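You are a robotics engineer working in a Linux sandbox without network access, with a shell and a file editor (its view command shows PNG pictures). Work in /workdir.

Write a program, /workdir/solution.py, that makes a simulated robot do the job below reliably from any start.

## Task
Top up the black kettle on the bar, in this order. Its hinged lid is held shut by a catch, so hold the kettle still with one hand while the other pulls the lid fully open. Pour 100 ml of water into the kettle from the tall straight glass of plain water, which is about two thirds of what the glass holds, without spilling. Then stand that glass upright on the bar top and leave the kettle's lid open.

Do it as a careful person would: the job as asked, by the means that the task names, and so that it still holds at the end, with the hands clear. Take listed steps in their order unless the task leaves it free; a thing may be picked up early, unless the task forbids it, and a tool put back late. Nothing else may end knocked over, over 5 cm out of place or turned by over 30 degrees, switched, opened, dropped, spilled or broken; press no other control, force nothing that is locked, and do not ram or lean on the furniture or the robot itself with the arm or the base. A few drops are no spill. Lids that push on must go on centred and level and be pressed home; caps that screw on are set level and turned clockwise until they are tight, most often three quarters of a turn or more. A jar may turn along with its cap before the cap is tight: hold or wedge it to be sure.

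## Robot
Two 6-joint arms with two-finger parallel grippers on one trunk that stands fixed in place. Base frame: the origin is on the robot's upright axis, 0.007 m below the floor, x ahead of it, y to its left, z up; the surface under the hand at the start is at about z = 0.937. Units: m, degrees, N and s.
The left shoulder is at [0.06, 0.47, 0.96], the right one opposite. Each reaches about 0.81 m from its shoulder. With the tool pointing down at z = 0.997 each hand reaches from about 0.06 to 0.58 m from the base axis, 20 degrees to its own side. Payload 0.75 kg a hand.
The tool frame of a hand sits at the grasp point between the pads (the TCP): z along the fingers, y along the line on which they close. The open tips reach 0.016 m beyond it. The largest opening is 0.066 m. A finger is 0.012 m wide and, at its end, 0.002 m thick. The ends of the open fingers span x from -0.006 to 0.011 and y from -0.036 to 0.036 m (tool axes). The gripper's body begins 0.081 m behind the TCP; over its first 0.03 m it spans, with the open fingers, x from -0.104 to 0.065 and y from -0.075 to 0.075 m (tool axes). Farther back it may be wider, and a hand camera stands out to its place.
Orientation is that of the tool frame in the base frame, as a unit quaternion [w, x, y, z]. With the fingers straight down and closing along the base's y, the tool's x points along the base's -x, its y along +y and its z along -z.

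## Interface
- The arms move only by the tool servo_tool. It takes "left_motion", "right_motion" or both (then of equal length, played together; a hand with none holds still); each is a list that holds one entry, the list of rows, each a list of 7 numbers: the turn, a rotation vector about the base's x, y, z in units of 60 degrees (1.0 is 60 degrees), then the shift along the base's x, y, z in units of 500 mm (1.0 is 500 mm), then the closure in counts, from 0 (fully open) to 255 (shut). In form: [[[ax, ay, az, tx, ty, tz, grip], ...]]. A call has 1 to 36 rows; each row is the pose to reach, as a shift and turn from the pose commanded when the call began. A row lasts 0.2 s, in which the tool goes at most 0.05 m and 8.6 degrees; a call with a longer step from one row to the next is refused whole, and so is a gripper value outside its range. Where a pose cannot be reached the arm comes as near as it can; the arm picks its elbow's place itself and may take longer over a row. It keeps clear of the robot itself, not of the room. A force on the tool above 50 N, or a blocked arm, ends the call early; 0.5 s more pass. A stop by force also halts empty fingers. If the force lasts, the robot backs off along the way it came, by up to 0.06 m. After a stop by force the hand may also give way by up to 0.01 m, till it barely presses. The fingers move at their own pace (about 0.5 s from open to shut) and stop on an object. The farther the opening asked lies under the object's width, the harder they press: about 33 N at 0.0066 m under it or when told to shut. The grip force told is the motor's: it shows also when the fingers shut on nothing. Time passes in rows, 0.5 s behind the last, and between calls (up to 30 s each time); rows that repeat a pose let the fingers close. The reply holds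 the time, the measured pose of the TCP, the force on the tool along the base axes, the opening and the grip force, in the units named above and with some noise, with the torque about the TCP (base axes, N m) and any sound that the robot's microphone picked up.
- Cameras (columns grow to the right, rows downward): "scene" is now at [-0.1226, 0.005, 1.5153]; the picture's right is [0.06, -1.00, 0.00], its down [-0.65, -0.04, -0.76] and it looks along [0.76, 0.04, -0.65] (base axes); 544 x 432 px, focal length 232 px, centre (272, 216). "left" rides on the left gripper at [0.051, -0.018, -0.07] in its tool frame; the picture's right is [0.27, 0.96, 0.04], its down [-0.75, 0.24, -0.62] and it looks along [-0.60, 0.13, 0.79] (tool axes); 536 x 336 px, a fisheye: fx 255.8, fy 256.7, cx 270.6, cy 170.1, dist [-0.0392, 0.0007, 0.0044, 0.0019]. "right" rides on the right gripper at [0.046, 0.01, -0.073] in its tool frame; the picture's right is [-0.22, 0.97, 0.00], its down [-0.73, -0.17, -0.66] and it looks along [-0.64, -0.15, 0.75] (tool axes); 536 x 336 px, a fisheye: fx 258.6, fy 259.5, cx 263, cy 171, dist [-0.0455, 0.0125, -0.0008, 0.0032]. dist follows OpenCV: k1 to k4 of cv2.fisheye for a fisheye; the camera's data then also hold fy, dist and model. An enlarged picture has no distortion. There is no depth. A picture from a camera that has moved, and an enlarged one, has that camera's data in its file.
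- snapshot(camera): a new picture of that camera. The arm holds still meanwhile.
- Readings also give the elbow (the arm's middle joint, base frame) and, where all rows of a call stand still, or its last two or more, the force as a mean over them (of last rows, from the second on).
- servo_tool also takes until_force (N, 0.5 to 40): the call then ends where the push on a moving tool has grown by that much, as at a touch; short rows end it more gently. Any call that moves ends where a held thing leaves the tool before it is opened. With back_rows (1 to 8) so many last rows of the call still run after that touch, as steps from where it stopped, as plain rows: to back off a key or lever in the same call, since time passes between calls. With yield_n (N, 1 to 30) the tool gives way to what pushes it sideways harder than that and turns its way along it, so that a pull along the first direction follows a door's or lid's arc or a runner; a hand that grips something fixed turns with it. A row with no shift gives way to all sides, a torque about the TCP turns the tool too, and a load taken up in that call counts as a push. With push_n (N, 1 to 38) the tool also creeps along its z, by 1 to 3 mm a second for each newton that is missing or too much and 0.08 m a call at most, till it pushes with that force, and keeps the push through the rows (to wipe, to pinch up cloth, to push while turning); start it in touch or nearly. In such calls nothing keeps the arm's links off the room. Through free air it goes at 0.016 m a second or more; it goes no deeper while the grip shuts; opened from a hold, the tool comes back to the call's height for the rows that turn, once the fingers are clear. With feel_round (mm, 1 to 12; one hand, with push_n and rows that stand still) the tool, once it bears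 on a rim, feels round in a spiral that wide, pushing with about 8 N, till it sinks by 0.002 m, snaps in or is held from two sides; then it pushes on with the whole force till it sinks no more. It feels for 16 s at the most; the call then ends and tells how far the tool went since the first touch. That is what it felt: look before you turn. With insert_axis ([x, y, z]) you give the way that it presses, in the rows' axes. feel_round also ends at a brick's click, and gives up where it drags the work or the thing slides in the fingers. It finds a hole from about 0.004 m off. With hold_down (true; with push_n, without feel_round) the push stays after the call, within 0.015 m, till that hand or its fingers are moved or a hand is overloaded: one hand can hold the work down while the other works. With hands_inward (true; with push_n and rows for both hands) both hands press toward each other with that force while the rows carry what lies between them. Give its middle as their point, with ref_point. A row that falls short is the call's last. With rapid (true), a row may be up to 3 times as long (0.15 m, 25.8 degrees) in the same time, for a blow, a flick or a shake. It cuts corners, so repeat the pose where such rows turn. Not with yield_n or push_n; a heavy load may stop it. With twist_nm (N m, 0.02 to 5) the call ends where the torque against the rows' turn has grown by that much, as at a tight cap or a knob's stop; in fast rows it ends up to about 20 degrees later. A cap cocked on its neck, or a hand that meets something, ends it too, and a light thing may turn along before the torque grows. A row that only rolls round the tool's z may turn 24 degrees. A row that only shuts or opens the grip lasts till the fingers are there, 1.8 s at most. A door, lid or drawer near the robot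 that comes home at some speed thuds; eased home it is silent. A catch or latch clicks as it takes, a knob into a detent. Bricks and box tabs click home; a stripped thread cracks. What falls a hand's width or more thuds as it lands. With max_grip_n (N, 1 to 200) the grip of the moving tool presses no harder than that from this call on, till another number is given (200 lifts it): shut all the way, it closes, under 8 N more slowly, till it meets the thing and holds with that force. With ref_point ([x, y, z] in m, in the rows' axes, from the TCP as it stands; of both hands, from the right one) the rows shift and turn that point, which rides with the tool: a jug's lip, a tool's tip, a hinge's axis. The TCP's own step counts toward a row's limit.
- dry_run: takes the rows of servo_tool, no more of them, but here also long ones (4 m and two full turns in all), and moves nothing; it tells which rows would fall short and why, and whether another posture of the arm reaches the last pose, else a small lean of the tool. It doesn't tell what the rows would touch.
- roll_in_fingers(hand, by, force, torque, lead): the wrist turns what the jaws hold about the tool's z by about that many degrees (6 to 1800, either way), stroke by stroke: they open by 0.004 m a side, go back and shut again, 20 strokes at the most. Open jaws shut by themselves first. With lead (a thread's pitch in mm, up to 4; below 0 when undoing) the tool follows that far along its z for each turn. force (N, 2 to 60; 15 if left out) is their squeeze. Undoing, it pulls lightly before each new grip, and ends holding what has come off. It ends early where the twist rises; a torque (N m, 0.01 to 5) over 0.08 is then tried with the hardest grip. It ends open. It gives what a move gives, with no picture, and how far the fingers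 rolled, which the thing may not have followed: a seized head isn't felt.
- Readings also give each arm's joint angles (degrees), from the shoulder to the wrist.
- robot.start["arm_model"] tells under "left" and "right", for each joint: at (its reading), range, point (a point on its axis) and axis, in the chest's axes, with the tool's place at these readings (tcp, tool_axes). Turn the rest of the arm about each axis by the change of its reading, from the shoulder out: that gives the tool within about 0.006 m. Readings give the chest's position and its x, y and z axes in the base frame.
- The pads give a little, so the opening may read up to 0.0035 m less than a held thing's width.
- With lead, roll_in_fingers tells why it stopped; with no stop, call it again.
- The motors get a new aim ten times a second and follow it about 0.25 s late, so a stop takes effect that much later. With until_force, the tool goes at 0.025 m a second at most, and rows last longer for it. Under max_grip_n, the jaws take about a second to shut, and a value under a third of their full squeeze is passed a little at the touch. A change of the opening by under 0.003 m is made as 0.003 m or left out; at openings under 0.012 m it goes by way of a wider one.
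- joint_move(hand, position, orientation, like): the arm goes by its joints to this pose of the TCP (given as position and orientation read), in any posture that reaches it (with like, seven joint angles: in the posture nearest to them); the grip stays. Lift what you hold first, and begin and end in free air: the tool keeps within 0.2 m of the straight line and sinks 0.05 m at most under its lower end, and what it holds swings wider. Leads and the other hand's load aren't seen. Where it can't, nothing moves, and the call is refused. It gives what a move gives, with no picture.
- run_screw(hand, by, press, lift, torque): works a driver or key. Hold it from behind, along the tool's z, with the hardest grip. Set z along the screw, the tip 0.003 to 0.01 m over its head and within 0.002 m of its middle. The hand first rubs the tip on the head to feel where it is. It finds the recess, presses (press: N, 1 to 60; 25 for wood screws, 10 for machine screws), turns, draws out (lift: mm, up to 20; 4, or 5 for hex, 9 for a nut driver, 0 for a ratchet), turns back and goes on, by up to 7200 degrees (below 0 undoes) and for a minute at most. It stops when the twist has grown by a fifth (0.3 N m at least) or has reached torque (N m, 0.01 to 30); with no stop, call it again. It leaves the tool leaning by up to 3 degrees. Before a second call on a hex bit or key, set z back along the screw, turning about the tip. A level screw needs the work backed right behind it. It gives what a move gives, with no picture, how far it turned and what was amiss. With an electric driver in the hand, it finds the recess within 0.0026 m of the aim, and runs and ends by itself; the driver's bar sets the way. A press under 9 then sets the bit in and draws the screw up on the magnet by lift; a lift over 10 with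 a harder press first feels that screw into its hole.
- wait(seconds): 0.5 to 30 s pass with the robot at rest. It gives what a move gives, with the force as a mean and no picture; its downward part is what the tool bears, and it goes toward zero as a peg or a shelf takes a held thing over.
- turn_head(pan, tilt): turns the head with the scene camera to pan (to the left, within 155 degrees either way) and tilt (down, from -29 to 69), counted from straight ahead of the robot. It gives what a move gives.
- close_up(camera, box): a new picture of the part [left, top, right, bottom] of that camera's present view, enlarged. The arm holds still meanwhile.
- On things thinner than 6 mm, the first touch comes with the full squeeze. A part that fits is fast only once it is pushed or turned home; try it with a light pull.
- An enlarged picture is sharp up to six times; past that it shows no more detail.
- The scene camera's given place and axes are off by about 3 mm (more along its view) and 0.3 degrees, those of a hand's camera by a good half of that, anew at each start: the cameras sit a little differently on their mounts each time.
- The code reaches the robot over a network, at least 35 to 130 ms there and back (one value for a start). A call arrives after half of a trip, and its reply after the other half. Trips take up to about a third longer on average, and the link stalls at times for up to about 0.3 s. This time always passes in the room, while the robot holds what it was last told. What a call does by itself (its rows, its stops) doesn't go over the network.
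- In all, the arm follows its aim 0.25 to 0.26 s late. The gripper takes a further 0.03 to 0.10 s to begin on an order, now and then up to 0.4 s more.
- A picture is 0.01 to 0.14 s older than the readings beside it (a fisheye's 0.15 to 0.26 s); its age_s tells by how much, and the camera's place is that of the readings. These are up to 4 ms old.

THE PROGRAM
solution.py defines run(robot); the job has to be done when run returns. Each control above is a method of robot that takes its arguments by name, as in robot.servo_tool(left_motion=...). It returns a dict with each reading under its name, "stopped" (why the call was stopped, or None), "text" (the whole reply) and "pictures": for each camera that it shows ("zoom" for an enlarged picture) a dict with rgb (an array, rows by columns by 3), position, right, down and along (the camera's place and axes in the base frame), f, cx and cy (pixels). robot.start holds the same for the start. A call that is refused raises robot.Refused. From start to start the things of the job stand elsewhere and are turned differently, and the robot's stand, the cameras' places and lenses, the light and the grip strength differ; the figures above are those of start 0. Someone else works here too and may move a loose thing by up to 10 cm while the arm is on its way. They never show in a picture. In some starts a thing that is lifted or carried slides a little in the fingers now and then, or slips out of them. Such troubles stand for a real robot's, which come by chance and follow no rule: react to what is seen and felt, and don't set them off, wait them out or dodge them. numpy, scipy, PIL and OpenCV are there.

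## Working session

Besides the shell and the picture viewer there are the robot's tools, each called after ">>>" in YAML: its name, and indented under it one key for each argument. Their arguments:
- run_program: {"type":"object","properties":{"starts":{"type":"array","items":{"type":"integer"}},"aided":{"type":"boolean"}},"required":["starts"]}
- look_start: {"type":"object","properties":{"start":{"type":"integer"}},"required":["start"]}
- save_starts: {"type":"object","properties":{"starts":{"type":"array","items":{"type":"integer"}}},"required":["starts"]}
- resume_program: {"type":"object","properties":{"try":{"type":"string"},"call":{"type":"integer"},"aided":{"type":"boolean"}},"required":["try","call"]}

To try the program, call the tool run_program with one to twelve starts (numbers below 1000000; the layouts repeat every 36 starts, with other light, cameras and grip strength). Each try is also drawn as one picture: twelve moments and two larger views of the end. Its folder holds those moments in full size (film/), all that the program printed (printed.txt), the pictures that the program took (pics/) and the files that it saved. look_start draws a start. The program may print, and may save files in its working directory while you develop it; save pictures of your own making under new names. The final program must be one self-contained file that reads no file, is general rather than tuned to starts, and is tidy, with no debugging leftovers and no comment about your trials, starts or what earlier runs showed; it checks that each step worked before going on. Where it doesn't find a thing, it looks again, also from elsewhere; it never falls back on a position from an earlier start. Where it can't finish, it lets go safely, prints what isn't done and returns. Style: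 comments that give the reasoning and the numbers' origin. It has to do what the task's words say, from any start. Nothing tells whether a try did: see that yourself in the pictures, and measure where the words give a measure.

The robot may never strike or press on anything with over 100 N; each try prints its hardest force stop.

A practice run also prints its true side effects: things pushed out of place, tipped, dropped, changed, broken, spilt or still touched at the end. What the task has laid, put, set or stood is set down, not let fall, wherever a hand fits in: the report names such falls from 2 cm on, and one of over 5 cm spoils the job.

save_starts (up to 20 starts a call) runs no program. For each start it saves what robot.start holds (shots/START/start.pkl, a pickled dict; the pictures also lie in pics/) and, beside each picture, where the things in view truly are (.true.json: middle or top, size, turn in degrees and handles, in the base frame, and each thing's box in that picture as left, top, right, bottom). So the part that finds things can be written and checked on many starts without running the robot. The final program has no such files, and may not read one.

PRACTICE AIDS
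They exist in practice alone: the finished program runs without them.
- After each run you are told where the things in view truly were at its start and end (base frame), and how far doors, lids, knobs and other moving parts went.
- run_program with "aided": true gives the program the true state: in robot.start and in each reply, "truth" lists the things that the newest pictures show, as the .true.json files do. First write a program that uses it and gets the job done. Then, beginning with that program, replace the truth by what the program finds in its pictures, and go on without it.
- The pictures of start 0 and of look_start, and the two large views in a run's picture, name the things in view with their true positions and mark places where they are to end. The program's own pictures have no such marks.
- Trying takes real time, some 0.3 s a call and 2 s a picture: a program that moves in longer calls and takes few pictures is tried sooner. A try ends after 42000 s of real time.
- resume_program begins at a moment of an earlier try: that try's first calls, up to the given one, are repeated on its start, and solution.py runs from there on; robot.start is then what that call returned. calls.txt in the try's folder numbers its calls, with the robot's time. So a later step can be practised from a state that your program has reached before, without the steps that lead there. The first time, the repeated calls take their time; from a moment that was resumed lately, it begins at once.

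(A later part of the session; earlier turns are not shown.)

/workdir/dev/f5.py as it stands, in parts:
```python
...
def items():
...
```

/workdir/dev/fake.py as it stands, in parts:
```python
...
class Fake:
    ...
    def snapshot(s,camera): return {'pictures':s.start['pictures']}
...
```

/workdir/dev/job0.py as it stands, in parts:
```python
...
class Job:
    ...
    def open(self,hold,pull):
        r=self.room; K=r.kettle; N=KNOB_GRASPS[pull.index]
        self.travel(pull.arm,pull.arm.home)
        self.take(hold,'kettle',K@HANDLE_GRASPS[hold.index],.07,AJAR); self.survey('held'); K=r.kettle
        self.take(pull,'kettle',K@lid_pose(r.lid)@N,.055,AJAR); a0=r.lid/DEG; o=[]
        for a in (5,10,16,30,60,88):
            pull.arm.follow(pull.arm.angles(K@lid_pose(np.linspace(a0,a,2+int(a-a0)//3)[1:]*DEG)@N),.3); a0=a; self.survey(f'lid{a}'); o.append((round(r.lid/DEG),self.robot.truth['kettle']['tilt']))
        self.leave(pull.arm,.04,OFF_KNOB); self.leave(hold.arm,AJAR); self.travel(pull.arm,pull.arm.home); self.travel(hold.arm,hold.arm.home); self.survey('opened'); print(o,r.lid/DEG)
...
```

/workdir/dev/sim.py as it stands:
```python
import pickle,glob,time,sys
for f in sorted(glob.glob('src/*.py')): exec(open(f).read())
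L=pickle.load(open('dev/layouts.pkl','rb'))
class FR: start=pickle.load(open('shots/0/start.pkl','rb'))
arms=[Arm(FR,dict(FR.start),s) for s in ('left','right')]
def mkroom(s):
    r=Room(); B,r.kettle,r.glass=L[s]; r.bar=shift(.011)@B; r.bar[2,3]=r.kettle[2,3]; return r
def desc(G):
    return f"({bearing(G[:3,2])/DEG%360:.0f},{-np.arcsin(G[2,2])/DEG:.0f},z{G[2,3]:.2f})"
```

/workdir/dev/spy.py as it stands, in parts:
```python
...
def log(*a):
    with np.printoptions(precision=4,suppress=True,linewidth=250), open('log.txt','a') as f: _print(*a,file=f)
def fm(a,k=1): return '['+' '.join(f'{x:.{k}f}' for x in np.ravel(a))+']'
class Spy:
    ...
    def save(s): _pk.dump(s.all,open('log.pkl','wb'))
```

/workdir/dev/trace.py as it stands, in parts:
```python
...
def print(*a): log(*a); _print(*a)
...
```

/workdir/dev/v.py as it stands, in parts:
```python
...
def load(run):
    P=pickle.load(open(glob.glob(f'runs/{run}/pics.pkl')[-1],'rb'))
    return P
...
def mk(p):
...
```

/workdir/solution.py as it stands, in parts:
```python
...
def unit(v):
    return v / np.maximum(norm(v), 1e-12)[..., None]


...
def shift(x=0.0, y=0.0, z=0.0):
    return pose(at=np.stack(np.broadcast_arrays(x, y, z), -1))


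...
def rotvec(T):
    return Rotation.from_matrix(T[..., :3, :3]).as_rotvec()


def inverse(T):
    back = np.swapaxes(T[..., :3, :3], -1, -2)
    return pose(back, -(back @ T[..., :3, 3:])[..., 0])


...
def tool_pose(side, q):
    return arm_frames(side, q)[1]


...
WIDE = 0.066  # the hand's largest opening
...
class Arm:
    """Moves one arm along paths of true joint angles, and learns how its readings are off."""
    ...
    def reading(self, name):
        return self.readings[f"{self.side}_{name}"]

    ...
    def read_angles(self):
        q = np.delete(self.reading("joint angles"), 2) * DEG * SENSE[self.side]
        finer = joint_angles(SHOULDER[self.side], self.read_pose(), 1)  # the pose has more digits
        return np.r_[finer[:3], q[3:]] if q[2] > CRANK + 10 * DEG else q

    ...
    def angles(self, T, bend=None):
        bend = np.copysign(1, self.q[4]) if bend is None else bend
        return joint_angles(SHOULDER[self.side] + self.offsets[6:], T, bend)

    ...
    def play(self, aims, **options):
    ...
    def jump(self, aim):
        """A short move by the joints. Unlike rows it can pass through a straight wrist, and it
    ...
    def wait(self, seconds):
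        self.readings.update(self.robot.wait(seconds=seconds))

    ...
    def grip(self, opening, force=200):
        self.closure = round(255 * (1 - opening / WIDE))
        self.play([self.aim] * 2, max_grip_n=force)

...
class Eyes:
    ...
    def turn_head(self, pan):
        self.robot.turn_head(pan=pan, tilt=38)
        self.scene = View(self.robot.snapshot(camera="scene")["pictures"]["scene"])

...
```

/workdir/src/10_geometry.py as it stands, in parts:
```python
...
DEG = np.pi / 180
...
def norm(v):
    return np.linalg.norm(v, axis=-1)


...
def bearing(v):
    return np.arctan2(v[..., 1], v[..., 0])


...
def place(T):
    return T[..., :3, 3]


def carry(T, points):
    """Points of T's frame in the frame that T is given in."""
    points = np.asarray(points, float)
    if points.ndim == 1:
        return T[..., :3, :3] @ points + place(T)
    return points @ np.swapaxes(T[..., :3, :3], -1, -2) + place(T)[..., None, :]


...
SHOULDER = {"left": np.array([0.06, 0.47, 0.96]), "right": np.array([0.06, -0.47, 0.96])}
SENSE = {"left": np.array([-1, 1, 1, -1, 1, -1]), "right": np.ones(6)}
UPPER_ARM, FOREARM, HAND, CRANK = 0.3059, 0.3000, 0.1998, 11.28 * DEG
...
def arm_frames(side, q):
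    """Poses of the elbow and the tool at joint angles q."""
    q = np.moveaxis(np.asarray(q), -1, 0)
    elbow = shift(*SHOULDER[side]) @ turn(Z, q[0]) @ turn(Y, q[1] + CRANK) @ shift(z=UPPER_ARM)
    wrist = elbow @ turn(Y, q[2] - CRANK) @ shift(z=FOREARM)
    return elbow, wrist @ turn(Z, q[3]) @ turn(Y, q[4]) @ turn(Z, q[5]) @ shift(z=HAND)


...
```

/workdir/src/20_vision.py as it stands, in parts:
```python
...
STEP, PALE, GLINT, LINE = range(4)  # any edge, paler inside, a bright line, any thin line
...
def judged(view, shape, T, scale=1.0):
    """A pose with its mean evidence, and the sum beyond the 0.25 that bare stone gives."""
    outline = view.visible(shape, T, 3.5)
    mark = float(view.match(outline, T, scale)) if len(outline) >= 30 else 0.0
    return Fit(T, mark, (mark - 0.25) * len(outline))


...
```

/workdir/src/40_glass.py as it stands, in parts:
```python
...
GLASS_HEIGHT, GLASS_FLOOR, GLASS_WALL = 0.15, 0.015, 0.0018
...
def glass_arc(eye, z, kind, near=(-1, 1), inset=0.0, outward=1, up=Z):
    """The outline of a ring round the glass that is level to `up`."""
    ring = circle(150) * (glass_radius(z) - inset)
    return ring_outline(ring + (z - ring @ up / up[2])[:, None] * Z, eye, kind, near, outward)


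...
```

```bash
cd /workdir && cat runs/019_start24/printed.txt | cut -c1-200; cat runs/018_start24/printed.txt | cut -c1-200; python - <<'E'
import pickle
s=pickle.load(open('shots/0/start.pkl','rb'))
print({k:v for k,v in s.items() if k not in('pictures','text','arm_model')})
E
cat > dev/q1.py <<'E'
exec(open('dev/sim.py').read())
for s in L:
    r=mkroom(s); g=place(r.glass); k=place(r.kettle)
    print(s,'G',g[:2].round(2),'dL %.2f dR %.2f'%tuple(norm((g-SHOULDER[x])[:2]) for x in SHOULDER),'K',k[:2].round(2),'dL %.2f dR %.2f'%tuple(norm((k-SHOULDER[x])[:2]) for x in SHOULDER),round(bearing(r.kettle[:3,0])/DEG))
E
python dev/q1.py
```

```text
start [48.6 51.8] err [0.0 0.2 0.3 0.0 0.0 0.0] 0.9928 [24.8, 13.2, -0.1] [0.14, -0.03, -0.29]
jump [48.6 51.8] err [-0.0 3.0 0.5 -0.1 0.0 0.1] 0.9928 [12.9, 7.1, -1.0] [-0.02, 0.12, 0.01]
elbow [48.9 48.4] err [0.0 3.3 1.1 -1.1 0.1 0.2] 1.0103 [-8.5, -3.9, -10.5] [0.04, -0.01, -0.04]
elbow [49.3 44.2] err [0.0 3.7 0.9 -1.1 0.3 0.4] 1.037 [-6.1, -3.5, -13.4] [0.24, -0.06, -0.32]
elbow [49.7 40.7] err [0.0 4.1 1.4 -0.7 0.1 0.0] 1.059 [11.8, 5.1, -11.3] [-0.06, -0.04, 0.1]
up [49.7 40.3] err [0.0 5.2 1.0 -0.7 0.1 0.1] 1.0612 [14.3, 6.9, -13.4] [0.19, 0.0, -0.13]
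up [49.9 39.8] err [0.0 6.4 0.5 -1.2 0.2 0.7] 1.0615 [16.4, 9.5, -18.2] [0.29, -0.1, -0.35]
up [49.8 39.9] err [0.0 7.3 0.6 -0.9 0.2 0.3] 1.0617 [29.4, 14.6, -18.6] [0.25, 0.01, -0.05]
up STOP stopped in row 3 (right hand): the arm was bloc [49.8 39.7] err [0.0 1.2 0.3 0.0 0.0 0.0] 1.0625 [4.1, 2.3, 0.8] [-0.03, -0.06, -0.03]
up [49.6 40.1] err [0.0 2.0 0.7 0.0 0.0 -0.2] 1.0622 [15.1, 9.0, -0.1] [-0.02, -0.05, -0.08]
up [49.7 40.0] err [0.0 3.1 0.6 -0.2 0.1 0.1] 1.0616 [9.2, 5.5, -6.1] [0.26, -0.06, -0.33]
jm STOP stopped (right hand): the force on the tool pas [49.6 40.1] err [0.0 1.2 0.3 0.0 0.0 0.0] 1.0611 [7.9, 4.2, 1.4] [-0.03, -0.05, 0.03]
jump [49.0 45.0] err [0.0 6.1 0.6 -1.0 0.1 0.4] tau [-2.5 13.0 5.6 -2.2 -2.3 0.0] F 25
up STOP stopped in row 6 (right hand): the arm was bloc [48.9 45.2] err [0.0 1.2 0.3 0.0 0.0 0.0] tau [-1.4 0.5 -1.1 0.2 -1.8 -0.0] F 11
up STOP stopped in row 7 (right hand): the force on the [48.7 45.6] err [0.0 1.2 0.3 0.0 0.0 0.0] tau [-2.4 0.2 -1.3 0.2 -1.9 0.0] F 11
fold [48.3 49.2] err [-0.2 0.8 -1.1 0.8 0.0 -0.7] tau [-5.0 -5.0 -6.9 1.4 -4.9 -0.2] F 28
relax [48.1 49.9] err [-0.1 -2.5 -0.3 1.7 -0.6 -1.7] tau [0.1 -12.3 -6.7 1.9 0.1 -0.4] F 19
fold [47.3 52.3] err [-0.2 -3.3 -2.0 2.9 -0.7 -3.7] tau [-5.7 -20.5 -17.8 4.0 -6.7 -1.1] F 47
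out [51.9 44.6] err [-0.0 -4.6 -0.7 2.0 -0.3 -1.6] tau [2.6 -19.2 -8.5 2.5 3.0 -0.6] F 36
out [55.5 38.8] err [0.0 -4.1 -0.5 1.8 -0.2 -0.3] tau [4.0 -17.0 -6.2 2.2 4.6 -0.2] F 42
up STOP stopped in row 8 (right hand): the force on the [55.1 38.9] err [0.0 1.2 0.3 0.0 0.0 0.0] tau [-0.3 -0.1 -0.5 0.1 -0.8 0.0] F 4
in slow [49.8 48.1] err [-0.0 0.9 -0.5 0.8 -0.4 -1.5] tau [-4.4 -4.3 -7.0 1.3 -5.6 -0.4] F 32
out [56.0 37.9] err [-0.1 -1.9 -0.7 1.4 0.1 -0.2] tau [3.0 -11.8 -4.7 1.7 2.9 -0.2] F 26
in fast [49.9 48.2] err [-0.0 1.0 -0.5 1.1 -0.5 -2.0] tau [-5.0 -4.4 -6.9 1.4 -5.5 -0.4] F 30
out jm [55.6 38.4] err [-0.1 -2.2 -0.2 1.0 0.1 0.1] tau [3.9 -11.6 -3.6 1.4 4.0 -0.1] F 33
in jm [47.5 51.9] err [-0.1 0.7 -0.8 0.9 -0.6 -1.7] tau [-4.3 -6.6 -8.2 1.8 -5.1 -0.4] F 29
in [38.1 67.1] err [-0.1 -0.8 -1.5 1.1 -0.2 -1.8] tau [-2.6 -11.0 -11.2 2.8 -4.2 -0.6] F 28
in [28.5 82.6] err [-0.2 -2.4 -2.0 2.1 -0.2 -2.2] tau [-4.4 -15.8 -16.7 4.1 -4.6 -0.8] F 40
{'stopped': None, 'time': 0.0, 'left_position': [0.2994, 0.4697, 1.1574], 'left_orientation': [-0.005, 0.0, 1.0, 0.001], 'left_contact_force': [1.8, 0.2, -0.6], 'left_ft_torque': [0.0, -0.07, 0.0], 'left_finger_gap': 0.0661, 'left_finger_force': 0.1, 'left_joint angles': [0.1, -19.3, 0.0, 91.0, -0.1, 108.9, 0.1], 'left_elbow': [0.0171, 0.4698, 1.2632], 'right_position': [0.2998, -0.4697, 1.1578], 'right_orientation': [-0.003, -0.002, 1.0, -0.001], 'right_contact_force': [-0.5, 0.0, -1.0], 'right_ft_torque': [0.01, -0.1, 0.0], 'right_finger_gap': 0.0661, 'right_finger_force': 0.1, 'right_joint angles': [0.1, -19.4, 0.0, 90.9, -0.1, 108.9, -0.2], 'right_elbow': [0.0169, -0.4702, 1.2631], 'chest position': [-0.0, 0.0002, 0.96], 'chest axes': [[1.0, 0.0, 0.0], [0.0, 1.0, 0.0], [0.0, 0.0, 1.0]], 'head pan, tilt': [3.4, 40.7]}
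0 G [0.54 0.09] dL 0.61 dR 0.73 K [0.38 0.12] dL 0.47 dR 0.67 180
1 G [0.59 0.1 ] dL 0.64 dR 0.77 K [ 0.54 -0.12] dL 0.76 dR 0.59 72
2 G [0.7  0.12] dL 0.73 dR 0.87 K [ 0.52 -0.17] dL 0.79 dR 0.55 -1
3 G [0.61 0.31] dL 0.57 dR 0.95 K [ 0.41 -0.07] dL 0.64 dR 0.53 -152
4 G [0.69 0.16] dL 0.70 dR 0.89 K [0.46 0.06] dL 0.57 dR 0.66 29
5 G [0.48 0.11] dL 0.55 dR 0.71 K [ 0.53 -0.19] dL 0.81 dR 0.55 20
6 G [0.59 0.11] dL 0.64 dR 0.79 K [ 0.48 -0.12] dL 0.72 dR 0.55 -3
7 G [0.5  0.09] dL 0.58 dR 0.71 K [ 0.4  -0.16] dL 0.71 dR 0.46 94
8 G [0.58 0.14] dL 0.61 dR 0.80 K [ 0.45 -0.05] dL 0.65 dR 0.57 -109
9 G [0.73 0.15] dL 0.75 dR 0.91 K [ 0.59 -0.21] dL 0.86 dR 0.58 -130
10 G [0.64 0.29] dL 0.60 dR 0.95 K [ 0.46 -0.09] dL 0.69 dR 0.55 -70
11 G [0.63 0.2 ] dL 0.63 dR 0.88 K [ 0.47 -0.01] dL 0.63 dR 0.62 -115
12 G [0.57 0.08] dL 0.65 dR 0.75 K [ 0.58 -0.12] dL 0.79 dR 0.63 -96
13 G [0.47 0.1 ] dL 0.56 dR 0.70 K [ 0.52 -0.11] dL 0.74 dR 0.59 -69
14 G [0.59 0.09] dL 0.65 dR 0.77 K [ 0.51 -0.11] dL 0.73 dR 0.57 105
15 G [0.72 0.19] dL 0.72 dR 0.93 K [ 0.47 -0.08] dL 0.69 dR 0.56 136
16 G [0.69 0.1 ] dL 0.73 dR 0.85 K [ 0.47 -0.01] dL 0.64 dR 0.62 -18
17 G [0.48 0.17] dL 0.52 dR 0.77 K [ 0.47 -0.02] dL 0.63 dR 0.61 -16
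18 G [0.69 0.31] dL 0.65 dR 1.01 K [ 0.57 -0.15] dL 0.80 dR 0.60 -77
19 G [0.42 0.39] dL 0.36 dR 0.93 K [0.42 0.04] dL 0.57 dR 0.62 -94
20 G [0.61 0.2 ] dL 0.61 dR 0.87 K [ 0.45 -0.01] dL 0.62 dR 0.60 40
21 G [0.51 0.28] dL 0.49 dR 0.88 K [0.43 0.01] dL 0.59 dR 0.61 -106
22 G [ 0.71 -0.3 ] dL 1.01 dR 0.67 K [ 0.52 -0.56] dL 1.12 dR 0.47 93
23 G [0.7  0.13] dL 0.72 dR 0.88 K [ 0.47 -0.05] dL 0.67 dR 0.59 -163
24 G [ 0.59 -0.06] dL 0.75 dR 0.67 K [ 0.47 -0.07] dL 0.68 dR 0.57 174
25 G [0.52 0.11] dL 0.59 dR 0.74 K [ 0.53 -0.09] dL 0.73 dR 0.60 -148
26 G [0.53 0.44] dL 0.47 dR 1.03 K [0.46 0.01] dL 0.61 dR 0.63 -45
27 G [0.47 0.19] dL 0.50 dR 0.77 K [0.48 0.01] dL 0.63 dR 0.64 -65
28 G [0.69 0.28] dL 0.66 dR 0.99 K [ 0.47 -0.04] dL 0.66 dR 0.59 -72
29 G [0.57 0.15] dL 0.60 dR 0.80 K [ 0.41 -0.11] dL 0.68 dR 0.50 133
30 G [0.55 0.24] dL 0.54 dR 0.87 K [0.5  0.02] dL 0.63 dR 0.65 33
31 G [0.63 0.19] dL 0.63 dR 0.87 K [ 0.4  -0.06] dL 0.63 dR 0.53 -22
32 G [0.53 0.28] dL 0.51 dR 0.88 K [ 0.49 -0.02] dL 0.65 dR 0.62 -10
33 G [0.57 0.16] dL 0.60 dR 0.81 K [ 0.33 -0.02] dL 0.56 dR 0.52 -76
34 G [0.63 0.31] dL 0.59 dR 0.96 K [ 0.43 -0.05] dL 0.64 dR 0.56 57
35 G [0.66 0.18] dL 0.67 dR 0.89 K [ 0.42 -0.06] dL 0.64 dR 0.54 -113
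```

```bash
cd /workdir && ls runs/019_start24/film runs/019_start24/pics | head -40; python - <<'E'
from PIL import Image
im=Image.open('/workdir/runs/019_start24/film.png'); print(im.size)
w,h=im.size
im.crop((0,h-int(h*0.42),w,h)).save('/workdir/pics/a.png')
E
```

```text
runs/019_start24/film:
00_0s.png
01_17s.png
02_35s.png
03_56s.png
04_68s.png
05_85s.png
06_100s.png
07_123s.png
08_148s.png
09_180s.png
10_212s.png
11_242s.png

runs/019_start24/pics:
129_right.json
129_right.png
134_zoom.json
134_zoom.png
(1280, 1000)
```

View /workdir/pics/a.png

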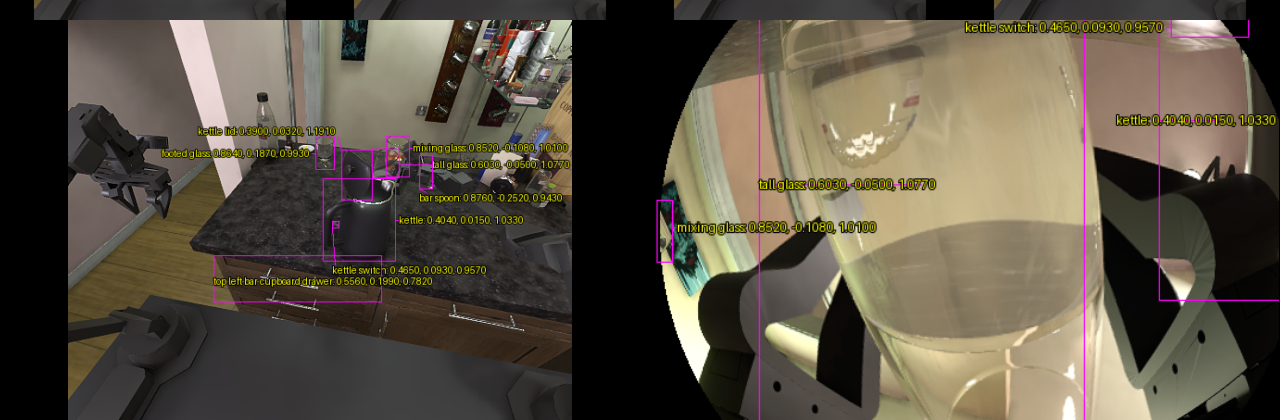

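```bash
cd /workdir && head -3 runs/019_start24/calls.txt | cut -c1-200; sed -n '98,102p;126,130p' runs/019_start24/calls.txt | cut -c1-160; cat > dev/t9.py <<'E'
def run(robot):
    rd=dict(robot.start); rd.update(robot.wait(seconds=.5))
    robot.start['pictures']=dict(right=robot.snapshot(camera='right')['pictures']['right'])
    a=Arm(robot,rd,'right'); a.closure=255
    def tau():
        q=a.read_angles(); T=tool_pose('right',q); Ts=tool_pose('right',q+1e-5*np.eye(6)); Jm=np.c_[place(Ts)-place(T),rotvec(Ts@inverse(T))]/1e-5
        return Jm@np.r_[a.reading('contact_force'),a.reading('ft_torque')]
    def show(t): print(t,fm(a.read_angles()[1:3]/DEG),'err',fm((a.read_angles()-a.aim)[1:5]/DEG),a.reading('position')[2],fm(tau()[1:3]))
    def mv(t,d2,d3,n=8,jm=False):
        b=a.aim+np.array([0,d2,d3,0,0,0])*DEG
        try: a.jump(b) if jm else a.play(list(np.linspace(a.aim,b,n+1)[1:]))
        except Trouble as e: t+=' STOP '
        show(t)
    a.aim=a.read_angles()-np.array([0,1,.3,0,0,0])*DEG; a.jump(a.aim); show('jump')
    robot.turn_head(pan=-40,tilt=35); robot.snapshot(camera='scene')
    a.grip(WIDE)
    for i in range(6): mv('up',-1,0,3)
    for i in range(3): mv('down',2,0,3)
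E
cat src/*.py dev/spy.py dev/t9.py > solution.py
```

```text
1 3.2 s servo_tool
2 5.6 s servo_tool
3 5.6 s close_up
98 223.5 s servo_tool
99 224.2 s servo_tool
100 225.4 s servo_tool
101 226.4 s wait
102 226.5 s snapshot
```

>>> resume_program:
  try: "017_start24"
  call: 100

```text
start 24: the program ran to its end; ended at 241 s after 15 calls; force stops 0; side effects: kettle was pushed out of place; picture: runs/020_start24/film.png
truly, at the start (base frame, m): kettle middle [0.436, -0.07, 1.033], turned 174.0 degrees; kettle lid middle [0.464, -0.073, 1.134], turned to -0.0 degrees (shut 0.0, open 82.0); tall glass middle [0.59, -0.056, 1.01], turned 146.0 degrees; right bar cupboard drawer middle [0.531, -0.4, 0.782], slid to 0.0 (shut 0.0, open 0.455)
truly, at the end (base frame, m): kettle middle [0.404, 0.015, 1.033], turned 128.0 degrees; kettle lid middle [0.39, 0.032, 1.191], turned to 81.9 degrees (shut 0.0, open 82.0); tall glass middle [0.59, -0.056, 1.01], turned 146.0 degrees; kettle switch middle [0.465, 0.093, 0.957], turned to 0.0 degrees (shut 0.0, open 14.0); mixing glass middle [0.852, -0.108, 1.01], turned -150.0 degrees; top left bar cupboard drawer middle [0.556, 0.199, 0.782], slid to 0.0 (shut 0.0, open 0.455); footed glass middle [0.864, 0.187, 0.993], turned -90.0 degrees; bar spoon middle [0.876, -0.252, 0.943], turned -177.0 degrees; julep strainer middle [0.875, -0.331, 0.946], turned -70.0 degrees; right bar cupboard drawer middle [0.531, -0.4, 0.782], slid to 0.0 (shut 0.0, open 0.455); second left bar cupboard drawer middle [0.556, 0.199, 0.639], slid to 0.0 (shut 0.0, open 0.455)
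truly, parts that move: kettle lid turns from 0 (shut) to 82 (open) degrees: -0 at the start, -0 to 81.9 on the way, 81.9 at the end; right bar cupboard drawer slides from 0 (shut) to 455 (open) mm: 0 at the start, 0 to 0 on the way, 0 at the end; kettle switch turns from 0 (shut) to 14 (open) degrees: 0 at the start, 0 to 0 on the way, 0 at the end; top left bar cupboard drawer slides from 0 (shut) to 455 (open) mm: 0 at the start, 0 to 0 on the way, 0 at the end; second left bar cupboard drawer slides from 0 (shut) to 455 (open) mm: 0 at the start, 0 to 0 on the way, 0 at the end
jump [48.5 51.9] err [0.9 0.3 0.0 0.0] 0.9932 [-1.6 -2.4]
up [48.6 51.8] err [2.0 0.3 -0.5 0.0] 0.9914 [1.1 -0.5]
up [48.6 51.8] err [3.0 0.2 -0.5 0.0] 0.9914 [3.3 0.2]
up [47.8 51.9] err [3.2 0.4 -0.7 0.0] 0.9991 [5.8 3.1]
up [46.6 51.9] err [3.1 0.4 -0.6 0.0] 1.0131 [5.2 1.1]
up [45.8 51.8] err [3.2 0.3 -0.5 0.0] 1.0242 [4.6 1.1]
up [44.8 52.0] err [3.2 0.5 0.0 -0.1] 1.0361 [3.9 -0.6]
down [44.7 52.0] err [1.1 0.5 -0.5 0.0] 1.0358 [0.3 1.3]
down [46.1 51.8] err [0.6 0.3 -0.3 0.0] 1.0209 [-2.0 0.7]
down [47.9 51.9] err [0.3 0.4 -0.3 0.0] 0.9992 [-2.5 -0.2]
```

```bash
cd /workdir && python - <<'E'
s=open('dev/t9.py').read()
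s=s[:s.index("    robot.turn_head")]+'''
    T0=a.tool; d=unit((place(T0)-SHOULDER['right'])*[1,1,0])
    for k in (0,1,2,4,7):
        T=shift(*(-0.02*k*d))@T0
        b=a.angles(T)-np.array([0,1.5,0,0,0,0])*DEG
        try: a.play(list(np.linspace(a.aim,b,13)[1:]))
        except Trouble: print('drag stop')
        show(f'r={norm((place(a.tool)-SHOULDER["right"])[:2]):.3f}')
        q0=a.read_angles()[1]; o=[]
        a.play([a.read_angles()-np.array([0,3,1.2,0,0,0])*DEG]*2)
        for i in range(4):
            try: a.play([a.aim-np.array([0,1,0,0,0,0])*DEG]*2)
            except Trouble: o.append('STOP'); a.jump(a.aim); break
            o.append(fm([(a.read_angles()[1]-q0)/DEG,(a.read_angles()-a.aim)[1]/DEG,tau()[1]]))
        print(*o)
        a.play(list(np.linspace(a.aim,a.angles(T)-np.array([0,1,0,0,0,0])*DEG,9)[1:]))
'''
open('dev/t9b.py','w').write(s)
E
cat src/*.py dev/spy.py dev/t9b.py > solution.py
```

```text
(no output)
```

>>> resume_program:
  try: "017_start24"
  call: 100

```text
start 24: the program ran to its end; ended at 277 s after 38 calls; force stops 0; side effects: kettle was pushed out of place; highball is still touched; picture: runs/021_start24/film.png
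truly, at the start (base frame, m): kettle middle [0.436, -0.07, 1.033], turned 174.0 degrees; kettle lid middle [0.464, -0.073, 1.134], turned to -0.0 degrees (shut 0.0, open 82.0); tall glass middle [0.59, -0.056, 1.01], turned 146.0 degrees; right bar cupboard drawer middle [0.531, -0.4, 0.782], slid to 0.0 (shut 0.0, open 0.455)
truly, at the end (base frame, m): kettle middle [0.404, 0.015, 1.033], turned 128.0 degrees; kettle lid middle [0.39, 0.032, 1.191], turned to 81.9 degrees (shut 0.0, open 82.0); tall glass middle [0.482, -0.147, 1.01], turned 146.0 degrees; bar top top [0.67, -0.106, 0.935], turned -92.0 degrees; kettle switch middle [0.465, 0.093, 0.957], turned to 0.0 degrees (shut 0.0, open 14.0); right bar cupboard drawer middle [0.531, -0.4, 0.782], slid to 0.0 (shut 0.0, open 0.455); mixing glass middle [0.852, -0.108, 1.01], turned -150.0 degrees; top left bar cupboard drawer middle [0.556, 0.199, 0.782], slid to 0.0 (shut 0.0, open 0.455); julep strainer middle [0.875, -0.331, 0.946], turned -70.0 degrees; bar spoon middle [0.876, -0.252, 0.943], turned -177.0 degrees
truly, parts that move: kettle lid turns from 0 (shut) to 82 (open) degrees: -0 at the start, -0 to 81.9 on the way, 81.9 at the end; right bar cupboard drawer slides from 0 (shut) to 455 (open) mm: 0 at the start, 0 to 0 on the way, 0 at the end; kettle switch turns from 0 (shut) to 14 (open) degrees: 0 at the start, 0 to 0 on the way, 0 at the end; top left bar cupboard drawer slides from 0 (shut) to 455 (open) mm: 0 at the start, 0 to 0 on the way, 0 at the end; second left bar cupboard drawer slides from 0 (shut) to 455 (open) mm: 0 at the start, 0 to 0 on the way, 0 at the end
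jump [48.5 51.8] err [1.0 0.3 0.0 0.0] 0.9932 [-1.5 -2.2]
r=0.692 [48.5 51.8] err [1.5 0.0 -0.0 0.0] 0.9931 [-0.4 -2.4]
[0.1 4.1 7.5] [0.1 5.1 9.9] [0.1 6.1 13.0] [0.1 7.1 15.6]
r=0.674 [43.8 60.8] err [1.8 -0.4 0.1 -0.1] 0.9937 [-1.4 -5.2]
[-0.3 3.7 7.7] [-1.0 4.0 8.4] [-2.0 4.0 8.4] [-2.8 4.2 9.8]
r=0.655 [39.5 68.6] err [1.9 -0.6 0.2 -0.1] 0.9946 [-1.2 -5.3]
[0.1 4.1 8.5] [-0.9 4.1 9.1] [-2.0 4.0 9.3] [-3.0 4.0 9.1]
r=0.615 [31.8 82.0] err [1.7 -0.7 -0.1 -0.1] 0.9958 [-0.9 -5.2]
[-0.4 3.6 8.4] [-1.2 3.8 8.4] [-2.2 3.8 8.4] [-3.3 3.7 8.3]
r=0.554 [21.9 98.9] err [1.5 -0.5 0.2 0.1] 0.9972 [-0.5 -4.7]
[-1.1 2.9 7.0] [-1.8 3.2 7.3] [-2.8 3.2 7.1] [-3.8 3.2 7.0]
```

```bash
cd /workdir
cat > dev/q2.py <<'E'
exec(open('dev/sim.py').read())
def moment(side,q,load=0):
    el,tool=arm_frames(side,q); d=np.stack([np.cos(q[...,0]),np.sin(q[...,0]),0*q[...,0]],-1)
    r=lambda p:np.sum((p-SHOULDER[side])*d,-1)
    e,w,t=r(place(el)),r(carry(tool,-HAND*Z)),r(place(tool))
    return 9.81*(.79*.75*e+.322*(e+.35*(w-e))+.415*(e+.84*(w-e))+.71*(w+.52*(t-w))+load*(w+.89*(t-w)))
if __name__=='__main__':
  for f in sorted(glob.glob('runs/*/log.pkl')):
    try: Lg=pickle.load(open(f,'rb'))
    except Exception as e: continue
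    o=[]
    for side in SHOULDER:
        D=[]; prev=None
        for e in Lg:
            r=e[1]
            if side+'_joint angles' not in r: continue
            q=np.delete(r[side+'_joint angles'],2)*DEG*SENSE[side]
            if prev is not None and r[side+'_finger_force']<3 and abs(q[1]-prev)>.5*DEG:
                T=tool_pose(side,q); Ts=tool_pose(side,q+1e-5*np.eye(6)); Jm=np.c_[place(Ts)-place(T),rotvec(Ts@inverse(T))]/1e-5
                t=Jm@np.r_[r[side+'_contact_force'],r[side+'_ft_torque']]; M=moment(side,q)
                if M>4: D.append(t[1]/M)
            prev=q[1]
        if len(D)>3: o.append(f'{side} n{len(D)} '+str(np.percentile(D,[10,25,75,90,100]).round(2)))
    print(f[5:17],*o)
E
python dev/q2.py
```

```text
005_start22/ left n4 [-0.44 -0.24  0.27  0.69  0.97]
006_start22/ left n23 [-0.47 -0.32  0.27  0.57  0.88]
006_start58/ left n20 [-0.53 -0.39  0.36  0.67  0.98]
007_start0/l left n5 [-0.34 -0.16  0.2   0.29  0.36] right n8 [-0.31 -0.26  0.49  0.61  0.77]
007_start1/l left n13 [-0.42 -0.32  0.48  0.69  1.  ] right n11 [-0.29 -0.13  0.36  0.45  0.56]
007_start24/ left n11 [-0.27  0.02  0.61  0.72  0.95] right n7 [-0.03  0.32  0.68  0.81  0.91]
007_start4/l left n9 [-0.42 -0.03  0.26  0.47  0.68]
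007_start6/l left n13 [-0.32 -0.28  0.33  0.65  0.69] right n6 [-0.46 -0.35  0.24  0.35  0.38]
007_start8/l left n13 [-0.18 -0.13  0.27  0.34  0.53] right n4 [-0.37 -0.32  0.45  0.51  0.55]
008_start3/l left n4 [-0.64 -0.63 -0.04  0.21  0.38]
009_start3/l left n9 [-0.55 -0.42  0.47  0.54  0.76]
010_start3/l left n6 [-0.58 -0.47  0.3   0.51  0.51]
011_start26/ left n10 [-0.41 -0.34  0.04  0.16  0.27] right n15 [-0.32 -0.26  0.08  0.59  0.87]
011_start9/l right n6 [-0.38 -0.34 -0.28  0.16  0.59]
012_start3/l left n10 [0.04 0.11 0.21 0.73 0.85]
013_start19/ left n10 [-0.55 -0.41  0.09  0.26  0.68] right n11 [-0.27 -0.23  0.19  0.58  0.62]
014_start19/
```

```bash
cd /workdir
awk '/OPEN/{f=1} f{print} /LEAD/{if(f)exit}' runs/017_start10/log.txt | cut -c1-110; grep 'truly, parts' runs/017_start10/printed.txt | cut -c1-200; ls runs/017_start10/film
```

```text
OPEN right (180,12,z0.09) 1.0 (110,22,z0.23) 0.91
  #36 r t96.4 [0.323 -0.377 1.081] F [6 9 6] gap 0.066 0.1  
  #37 r t100.6 [0.228 -0.223 1.034] F [1 14 0] gap 0.066 0.0  
P9 check [0.56] 178 [6 -3 1 1] lid 0/-0.0 tilt 0
P10 aim kettle [0.75, 0.76] 155 True right [0.5 0.0 -0.1 -3.0 1.2 -1.6] [2.2 -0.3 1.4] 
  #41 r t105.6 [0.275 -0.187 1.024] F [-7 -10 -2] gap 0.066 0.1  
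P11 aim kettle [0.76, 0.78] 147 True right [0.6 0.1 -0.2 -3.1 1.1 -1.7] [5.1 -0.9 1.1] 
  #44 r t109.1 [0.275 -0.186 1.025] F [-6 -10 1] gap 0.0459 0.1  
  #45 r t109.9 [0.282 -0.181 1.021] F [-8 -11 -0] gap 0.0459 0.1  
  #46 r t112.0 [0.329 -0.147 1.012] F [-8 -11 1] gap 0.0459 0.1  
  #47 r t112.8 [0.330 -0.147 1.008] F [1 2 8] gap 0.0459 0.1  
  #48 r t114.2 [0.330 -0.147 1.008] F [-0 1 8] gap 0.0159 33.2  
  #49 l t122.3 [0.329 0.048 1.288] F [-5 10 -7] gap 0.066 0.1  
  #50 l t123.5 [0.327 0.030 1.285] F [-5 10 -3] gap 0.066 0.0  
  #51 l t124.8 [0.393 0.076 1.293] F [-5 10 -4] gap 0.066 0.0  
  #52 l t128.7 [0.310 0.007 1.154] F [-2 13 -4] gap 0.066 0.1  
P12 check [0.54] 145 [8 -4 1 0] lid 0/-0.0 tilt 0
P13 aim kettle [0.65, 0.76] 115 True left [0.7 0.2 -0.1 2.9 4.1 0.2] [6.0 -8.6 0.6] 
  #56 l t133.8 [0.371 -0.026 1.158] F [-6 17 -7] gap 0.066 0.1  
P14 aim kettle [0.7, 0.69] 95 True left [0.4 0.2 -0.2 2.9 3.6 0.1] [6.1 -12.0 0.6] 
  #59 l t137.2 [0.372 -0.026 1.158] F [-6 13 -5] gap 0.0459 0.1  
  #60 l t138.1 [0.381 -0.028 1.157] F [-8 16 -5] gap 0.0459 0.0  
  #61 l t139.7 [0.415 -0.050 1.139] F [-10 17 -5] gap 0.0459 0.1  
  #62 l t141.0 [0.416 -0.049 1.140] F [-6 13 1] gap 0.0228 33.5  
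  #63 l t148.8 [0.367 -0.091 1.192] F [6 -1 5] gap 0.0219 33.1  
  #64 l t150.5 [0.357 -0.099 1.194] F [7 -4 6] gap 0.0216 33.0  
  #65 l t151.5 [0.347 -0.105 1.192] F [2 -2 4] gap 0.0456 0.0  
  #66 l t153.4 [0.312 -0.107 1.186] F [7 -23 0] gap 0.0456 0.1  
  #67 l t155.2 [0.265 -0.091 1.173] F [3 -22 -1] gap 0.0456 0.0  
  #68 r t156.4 [0.332 -0.150 1.002] F [1 -2 -1] gap 0.0456 0.1  
  #69 r t159.5 [0.251 -0.206 1.022] F [7 14 -3] gap 0.0456 0.0  
  #70 l t160.5 [0.265 -0.091 1.172] F [4 -20 -1] gap 0.0657 0.1  
  #71 l t166.0 [0.422 0.017 1.282] F [8 -13 2] gap 0.0657 0.0  
  #72 l t167.3 [0.379 -0.017 1.220] F [10 -13 2] gap 0.0657 0.1  
  #73 l t175.2 [0.295 0.404 1.162] F [10 -3 8] gap 0.0657 0.2  
  #74 l t177.1 [0.229 0.458 1.161] F [8 -1 8] gap 0.0657 0.1  
  #75 r t178.3 [0.250 -0.207 1.022] F [2 13 -2] gap 0.0657 0.1  
  #76 r t186.2 [0.287 -0.485 1.101] F [1 2 -9] gap 0.0657 0.1  
  #77 r t190.0 [0.221 -0.461 1.161] F [2 3 -9] gap 0.0657 0.0  
P15 rec kettle [0.65] 239 True [5 -4 1 -1] lid 0/2.9 tilt 0
P16 rec glass [0.73] 158 True [-1 -7 4] level 73.4
OPEN right (180,12,z0.09) 1.0 (120,22,z0.23) 0.92
  #80 r t204.0 [0.316 -0.376 1.071] F [0 1 7] gap 0.0657 0.1  
  #81 r t208.4 [0.228 -0.215 1.034] F [-0 1 7] gap 0.0657 0.1  
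P17 check [0.53] 164 [9 -5 1 -0] lid 0/2.9 tilt 0
P18 aim kettle [0.75, 0.76] 155 True right [0.6 0.1 -0.2 -3.2 1.0 -1.8] [4.1 -0.6 1.1] 
  #85 r t213.4 [0.283 -0.187 1.024] F [-7 -10 -2] gap 0.0657 0.1  
P19 aim kettle [0.76, 0.75] 165 True right [0.6 0.1 -0.2 -3.2 1.0 -1.8] [5.1 -0.6 0.8] 
  #88 r t217.0 [0.284 -0.186 1.024] F [-5 -11 0] gap 0.0456 0.0  
  #89 r t217.8 [0.291 -0.181 1.022] F [-7 -11 -1] gap 0.0456 0.2  
  #90 r t219.9 [0.342 -0.151 1.011] F [-8 -10 -0] gap 0.0456 0.0  
  #91 r t221.1 [0.343 -0.150 1.011] F [-6 -14 2] gap 0.0156 32.7  
  #92 l t229.1 [0.344 0.048 1.301] F [-6 10 -5] gap 0.0657 0.0  
  #93 l t230.3 [0.343 0.031 1.299] F [-5 10 -1] gap 0.0657 0.2  
  #94 l t231.6 [0.406 0.081 1.310] F [-6 10 -5] gap 0.0657 0.0  
  #95 l t235.9 [0.308 0.010 1.145] F [-2 13 -5] gap 0.0657 0.0  
P20 check [0.49] 124 [11 -5 1 1] lid 0/2.9 tilt 0
P21 aim kettle [0.7, 0.72] 100 True left [0.2 0.2 -0.2 3.6 3.0 -0.5] [9.6 -11.7 1.8] 
  #99 l t241.4 [0.385 -0.039 1.156] F [-8 19 -8] gap 0.0657 0.0  
P22 aim kettle [0.53, 0.53] 54 True left [0.0 0.2 -0.2 3.5 3.0 -0.8] [8.1 -12.6 1.3] 
  #102 l t244.8 [0.386 -0.039 1.156] F [-4 6 -0] gap 0.0456 0.0  
  #103 l t245.7 [0.398 -0.041 1.154] F [-9 18 -7] gap 0.0456 0.1  
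  #104 l t246.5 [0.396 -0.041 1.155] F [8 -21 6] gap 0.0456 0.1  
  #105 l t248.5 [0.433 -0.059 1.141] F [-10 18 -5] gap 0.0456 0.2  
  #106 l t249.4 [0.433 -0.061 1.141] F [-8 19 -3] gap 0.0456 0.3  
  #107 l t250.2 [0.433 -0.062 1.140] F [-4 10 3] gap 0.0456 0.3  
  #108 l t251.0 [0.433 -0.063 1.140] F [8 -16 17] gap 0.0459 0.3  
  #109 l t251.9 [0.430 -0.059 1.141] F [11 -22 6] gap 0.0456 0.1  
  #110 l t253.1 [0.429 -0.059 1.142] F [12 -27 10] gap 0.0228 32.7  
  #111 l t261.1 [0.408 -0.076 1.181] F [-3 15 1] gap 0.0228 32.8  
  #112 l t268.9 [0.373 -0.100 1.193] F [3 -1 7] gap 0.0228 32.5  
  #113 l t270.3 [0.373 -0.101 1.194] F [6 -9 8] gap 0.0228 33.0  
  #114 l t271.6 [0.367 -0.106 1.192] F [1 -3 5] gap 0.0456 0.0  
  #115 l t273.4 [0.334 -0.107 1.182] F [7 -23 -2] gap 0.0456 0.0  
  #116 l t275.2 [0.289 -0.091 1.163] F [5 -21 -2] gap 0.0456 0.0  
  #117 r t276.5 [0.344 -0.151 1.010] F [-3 -12 0] gap 0.0465 0.0  
  #118 r t279.5 [0.261 -0.202 1.030] F [6 14 -2] gap 0.0465 0.0  
  #119 l t280.8 [0.288 -0.091 1.163] F [4 -20 -3] gap 0.0657 0.1  
  #120 l t287.9 [0.409 0.075 1.276] F [9 -12 2] gap 0.0657 0.1  
  #121 l t289.2 [0.388 0.059 1.200] F [7 -11 1] gap 0.0657 0.0  
  #122 l t297.1 [0.240 0.452 1.158] F [8 -2 7] gap 0.0657 0.0  
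  #123 l t297.9 [0.227 0.458 1.160] F [7 -2 8] gap 0.0657 0.1  
  #124 r t299.2 [0.261 -0.203 1.030] F [5 11 -4] gap 0.0657 0.0  
  #125 r t307.1 [0.282 -0.480 1.101] F [2 1 -9] gap 0.0657 0.0  
  #126 r t310.7 [0.221 -0.461 1.161] F [2 2 -9] gap 0.0657 0.0  
P23 rec kettle [0.65] 225 True [5 -4 0 -0] lid 82/81.9 tilt 0
P24 rec glass [0.74] 157 True [-2 -7 4] level 73.1
LEAD right (160,12,z0.09) 0.99 [-23 27 1 77]
00_0s.png
01_29s.png
02_50s.png
03_81s.png
04_109s.png
05_137s.png
06_186s.png
07_229s.png
08_297s.png
09_381s.png
10_456s.png
11_562s.png
```

```bash
cd /workdir && cat > dev/g6.py <<'E'
exec(open('dev/v.py').read().split("if __name__")[0])
def near_shape(level,up,kind=STEP): return lambda eye: glass_arc(eye, level, kind, (0.4, 1), GLASS_WALL / 3, up=up)
def far_shape(level,up): return lambda eye: glass_arc(eye, level, STEP, (-1,-.3), GLASS_WALL*1.3, up=up)
def peaks(v,T,f):
    lv=np.arange(.02,.1,.0003); s=np.array([judged(v,f(l,T[2,:3]),T,1.4).mark for l in lv])
    i=np.flatnonzero((s==ndimage.maximum_filter1d(s,9))&(s>0)); i=i[np.argsort(-s[i])[:2]]
    return ' '.join(f'{lv[k]*1e3:.1f}:{s[k]:.2f}' for k in i)
if __name__=='__main__':
  for run in sys.argv[1:]:
    n=0
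    for i,p in enumerate(load(run)):
        if p['tag']!='gauge': continue
        v,sh,r=mk(p); T=p['fit'][0]; n+=1
        if T[2,2]>.8 and n<14: print(i,f'tilt {np.arccos(T[2,2])/DEG:.0f} eye z {carry(inverse(T),v.eye)[2]:.3f}','near',peaks(v,T,near_shape),'far',peaks(v,T,far_shape))
E
python dev/g6.py 017_start10; python dev/g6.py 017_start24 | head -4; python dev/v.py 017_start10 33 34 37 40 43 44
```

```text
33 tilt 1 eye z 0.039 near 68.9:0.64 34.7:0.49 far 29.0:0.58 65.6:0.57
34 tilt 20 eye z 0.041 near 70.4:0.71 31.7:0.37 far 75.5:0.56 49.7:0.31
37 tilt 20 eye z 0.039 near 53.6:0.69 45.8:0.43 far 54.8:0.69 73.1:0.46
40 tilt 20 eye z 0.040 near 41.3:0.67 30.8:0.40 far 42.8:0.80 51.5:0.33
43 tilt 20 eye z 0.040 near 34.7:0.61 37.7:0.53 far 33.5:0.89 24.2:0.58
44 tilt 1 eye z 0.039 near 34.1:0.56 32.3:0.48 far 33.2:0.77 24.5:0.56
26 tilt 3 eye z 0.035 near 67.4:0.61 92.3:0.38 far 73.1:0.60 34.7:0.41
27 tilt 3 eye z 0.035 near 67.1:0.62 68.9:0.55 far 72.5:0.60 33.8:0.43
32 tilt 3 eye z 0.036 near 67.7:0.63 96.2:0.36 far 73.4:0.58 35.3:0.44
33 tilt 3 eye z 0.036 near 68.0:0.66 96.2:0.39 far 73.7:0.56 35.9:0.42
```

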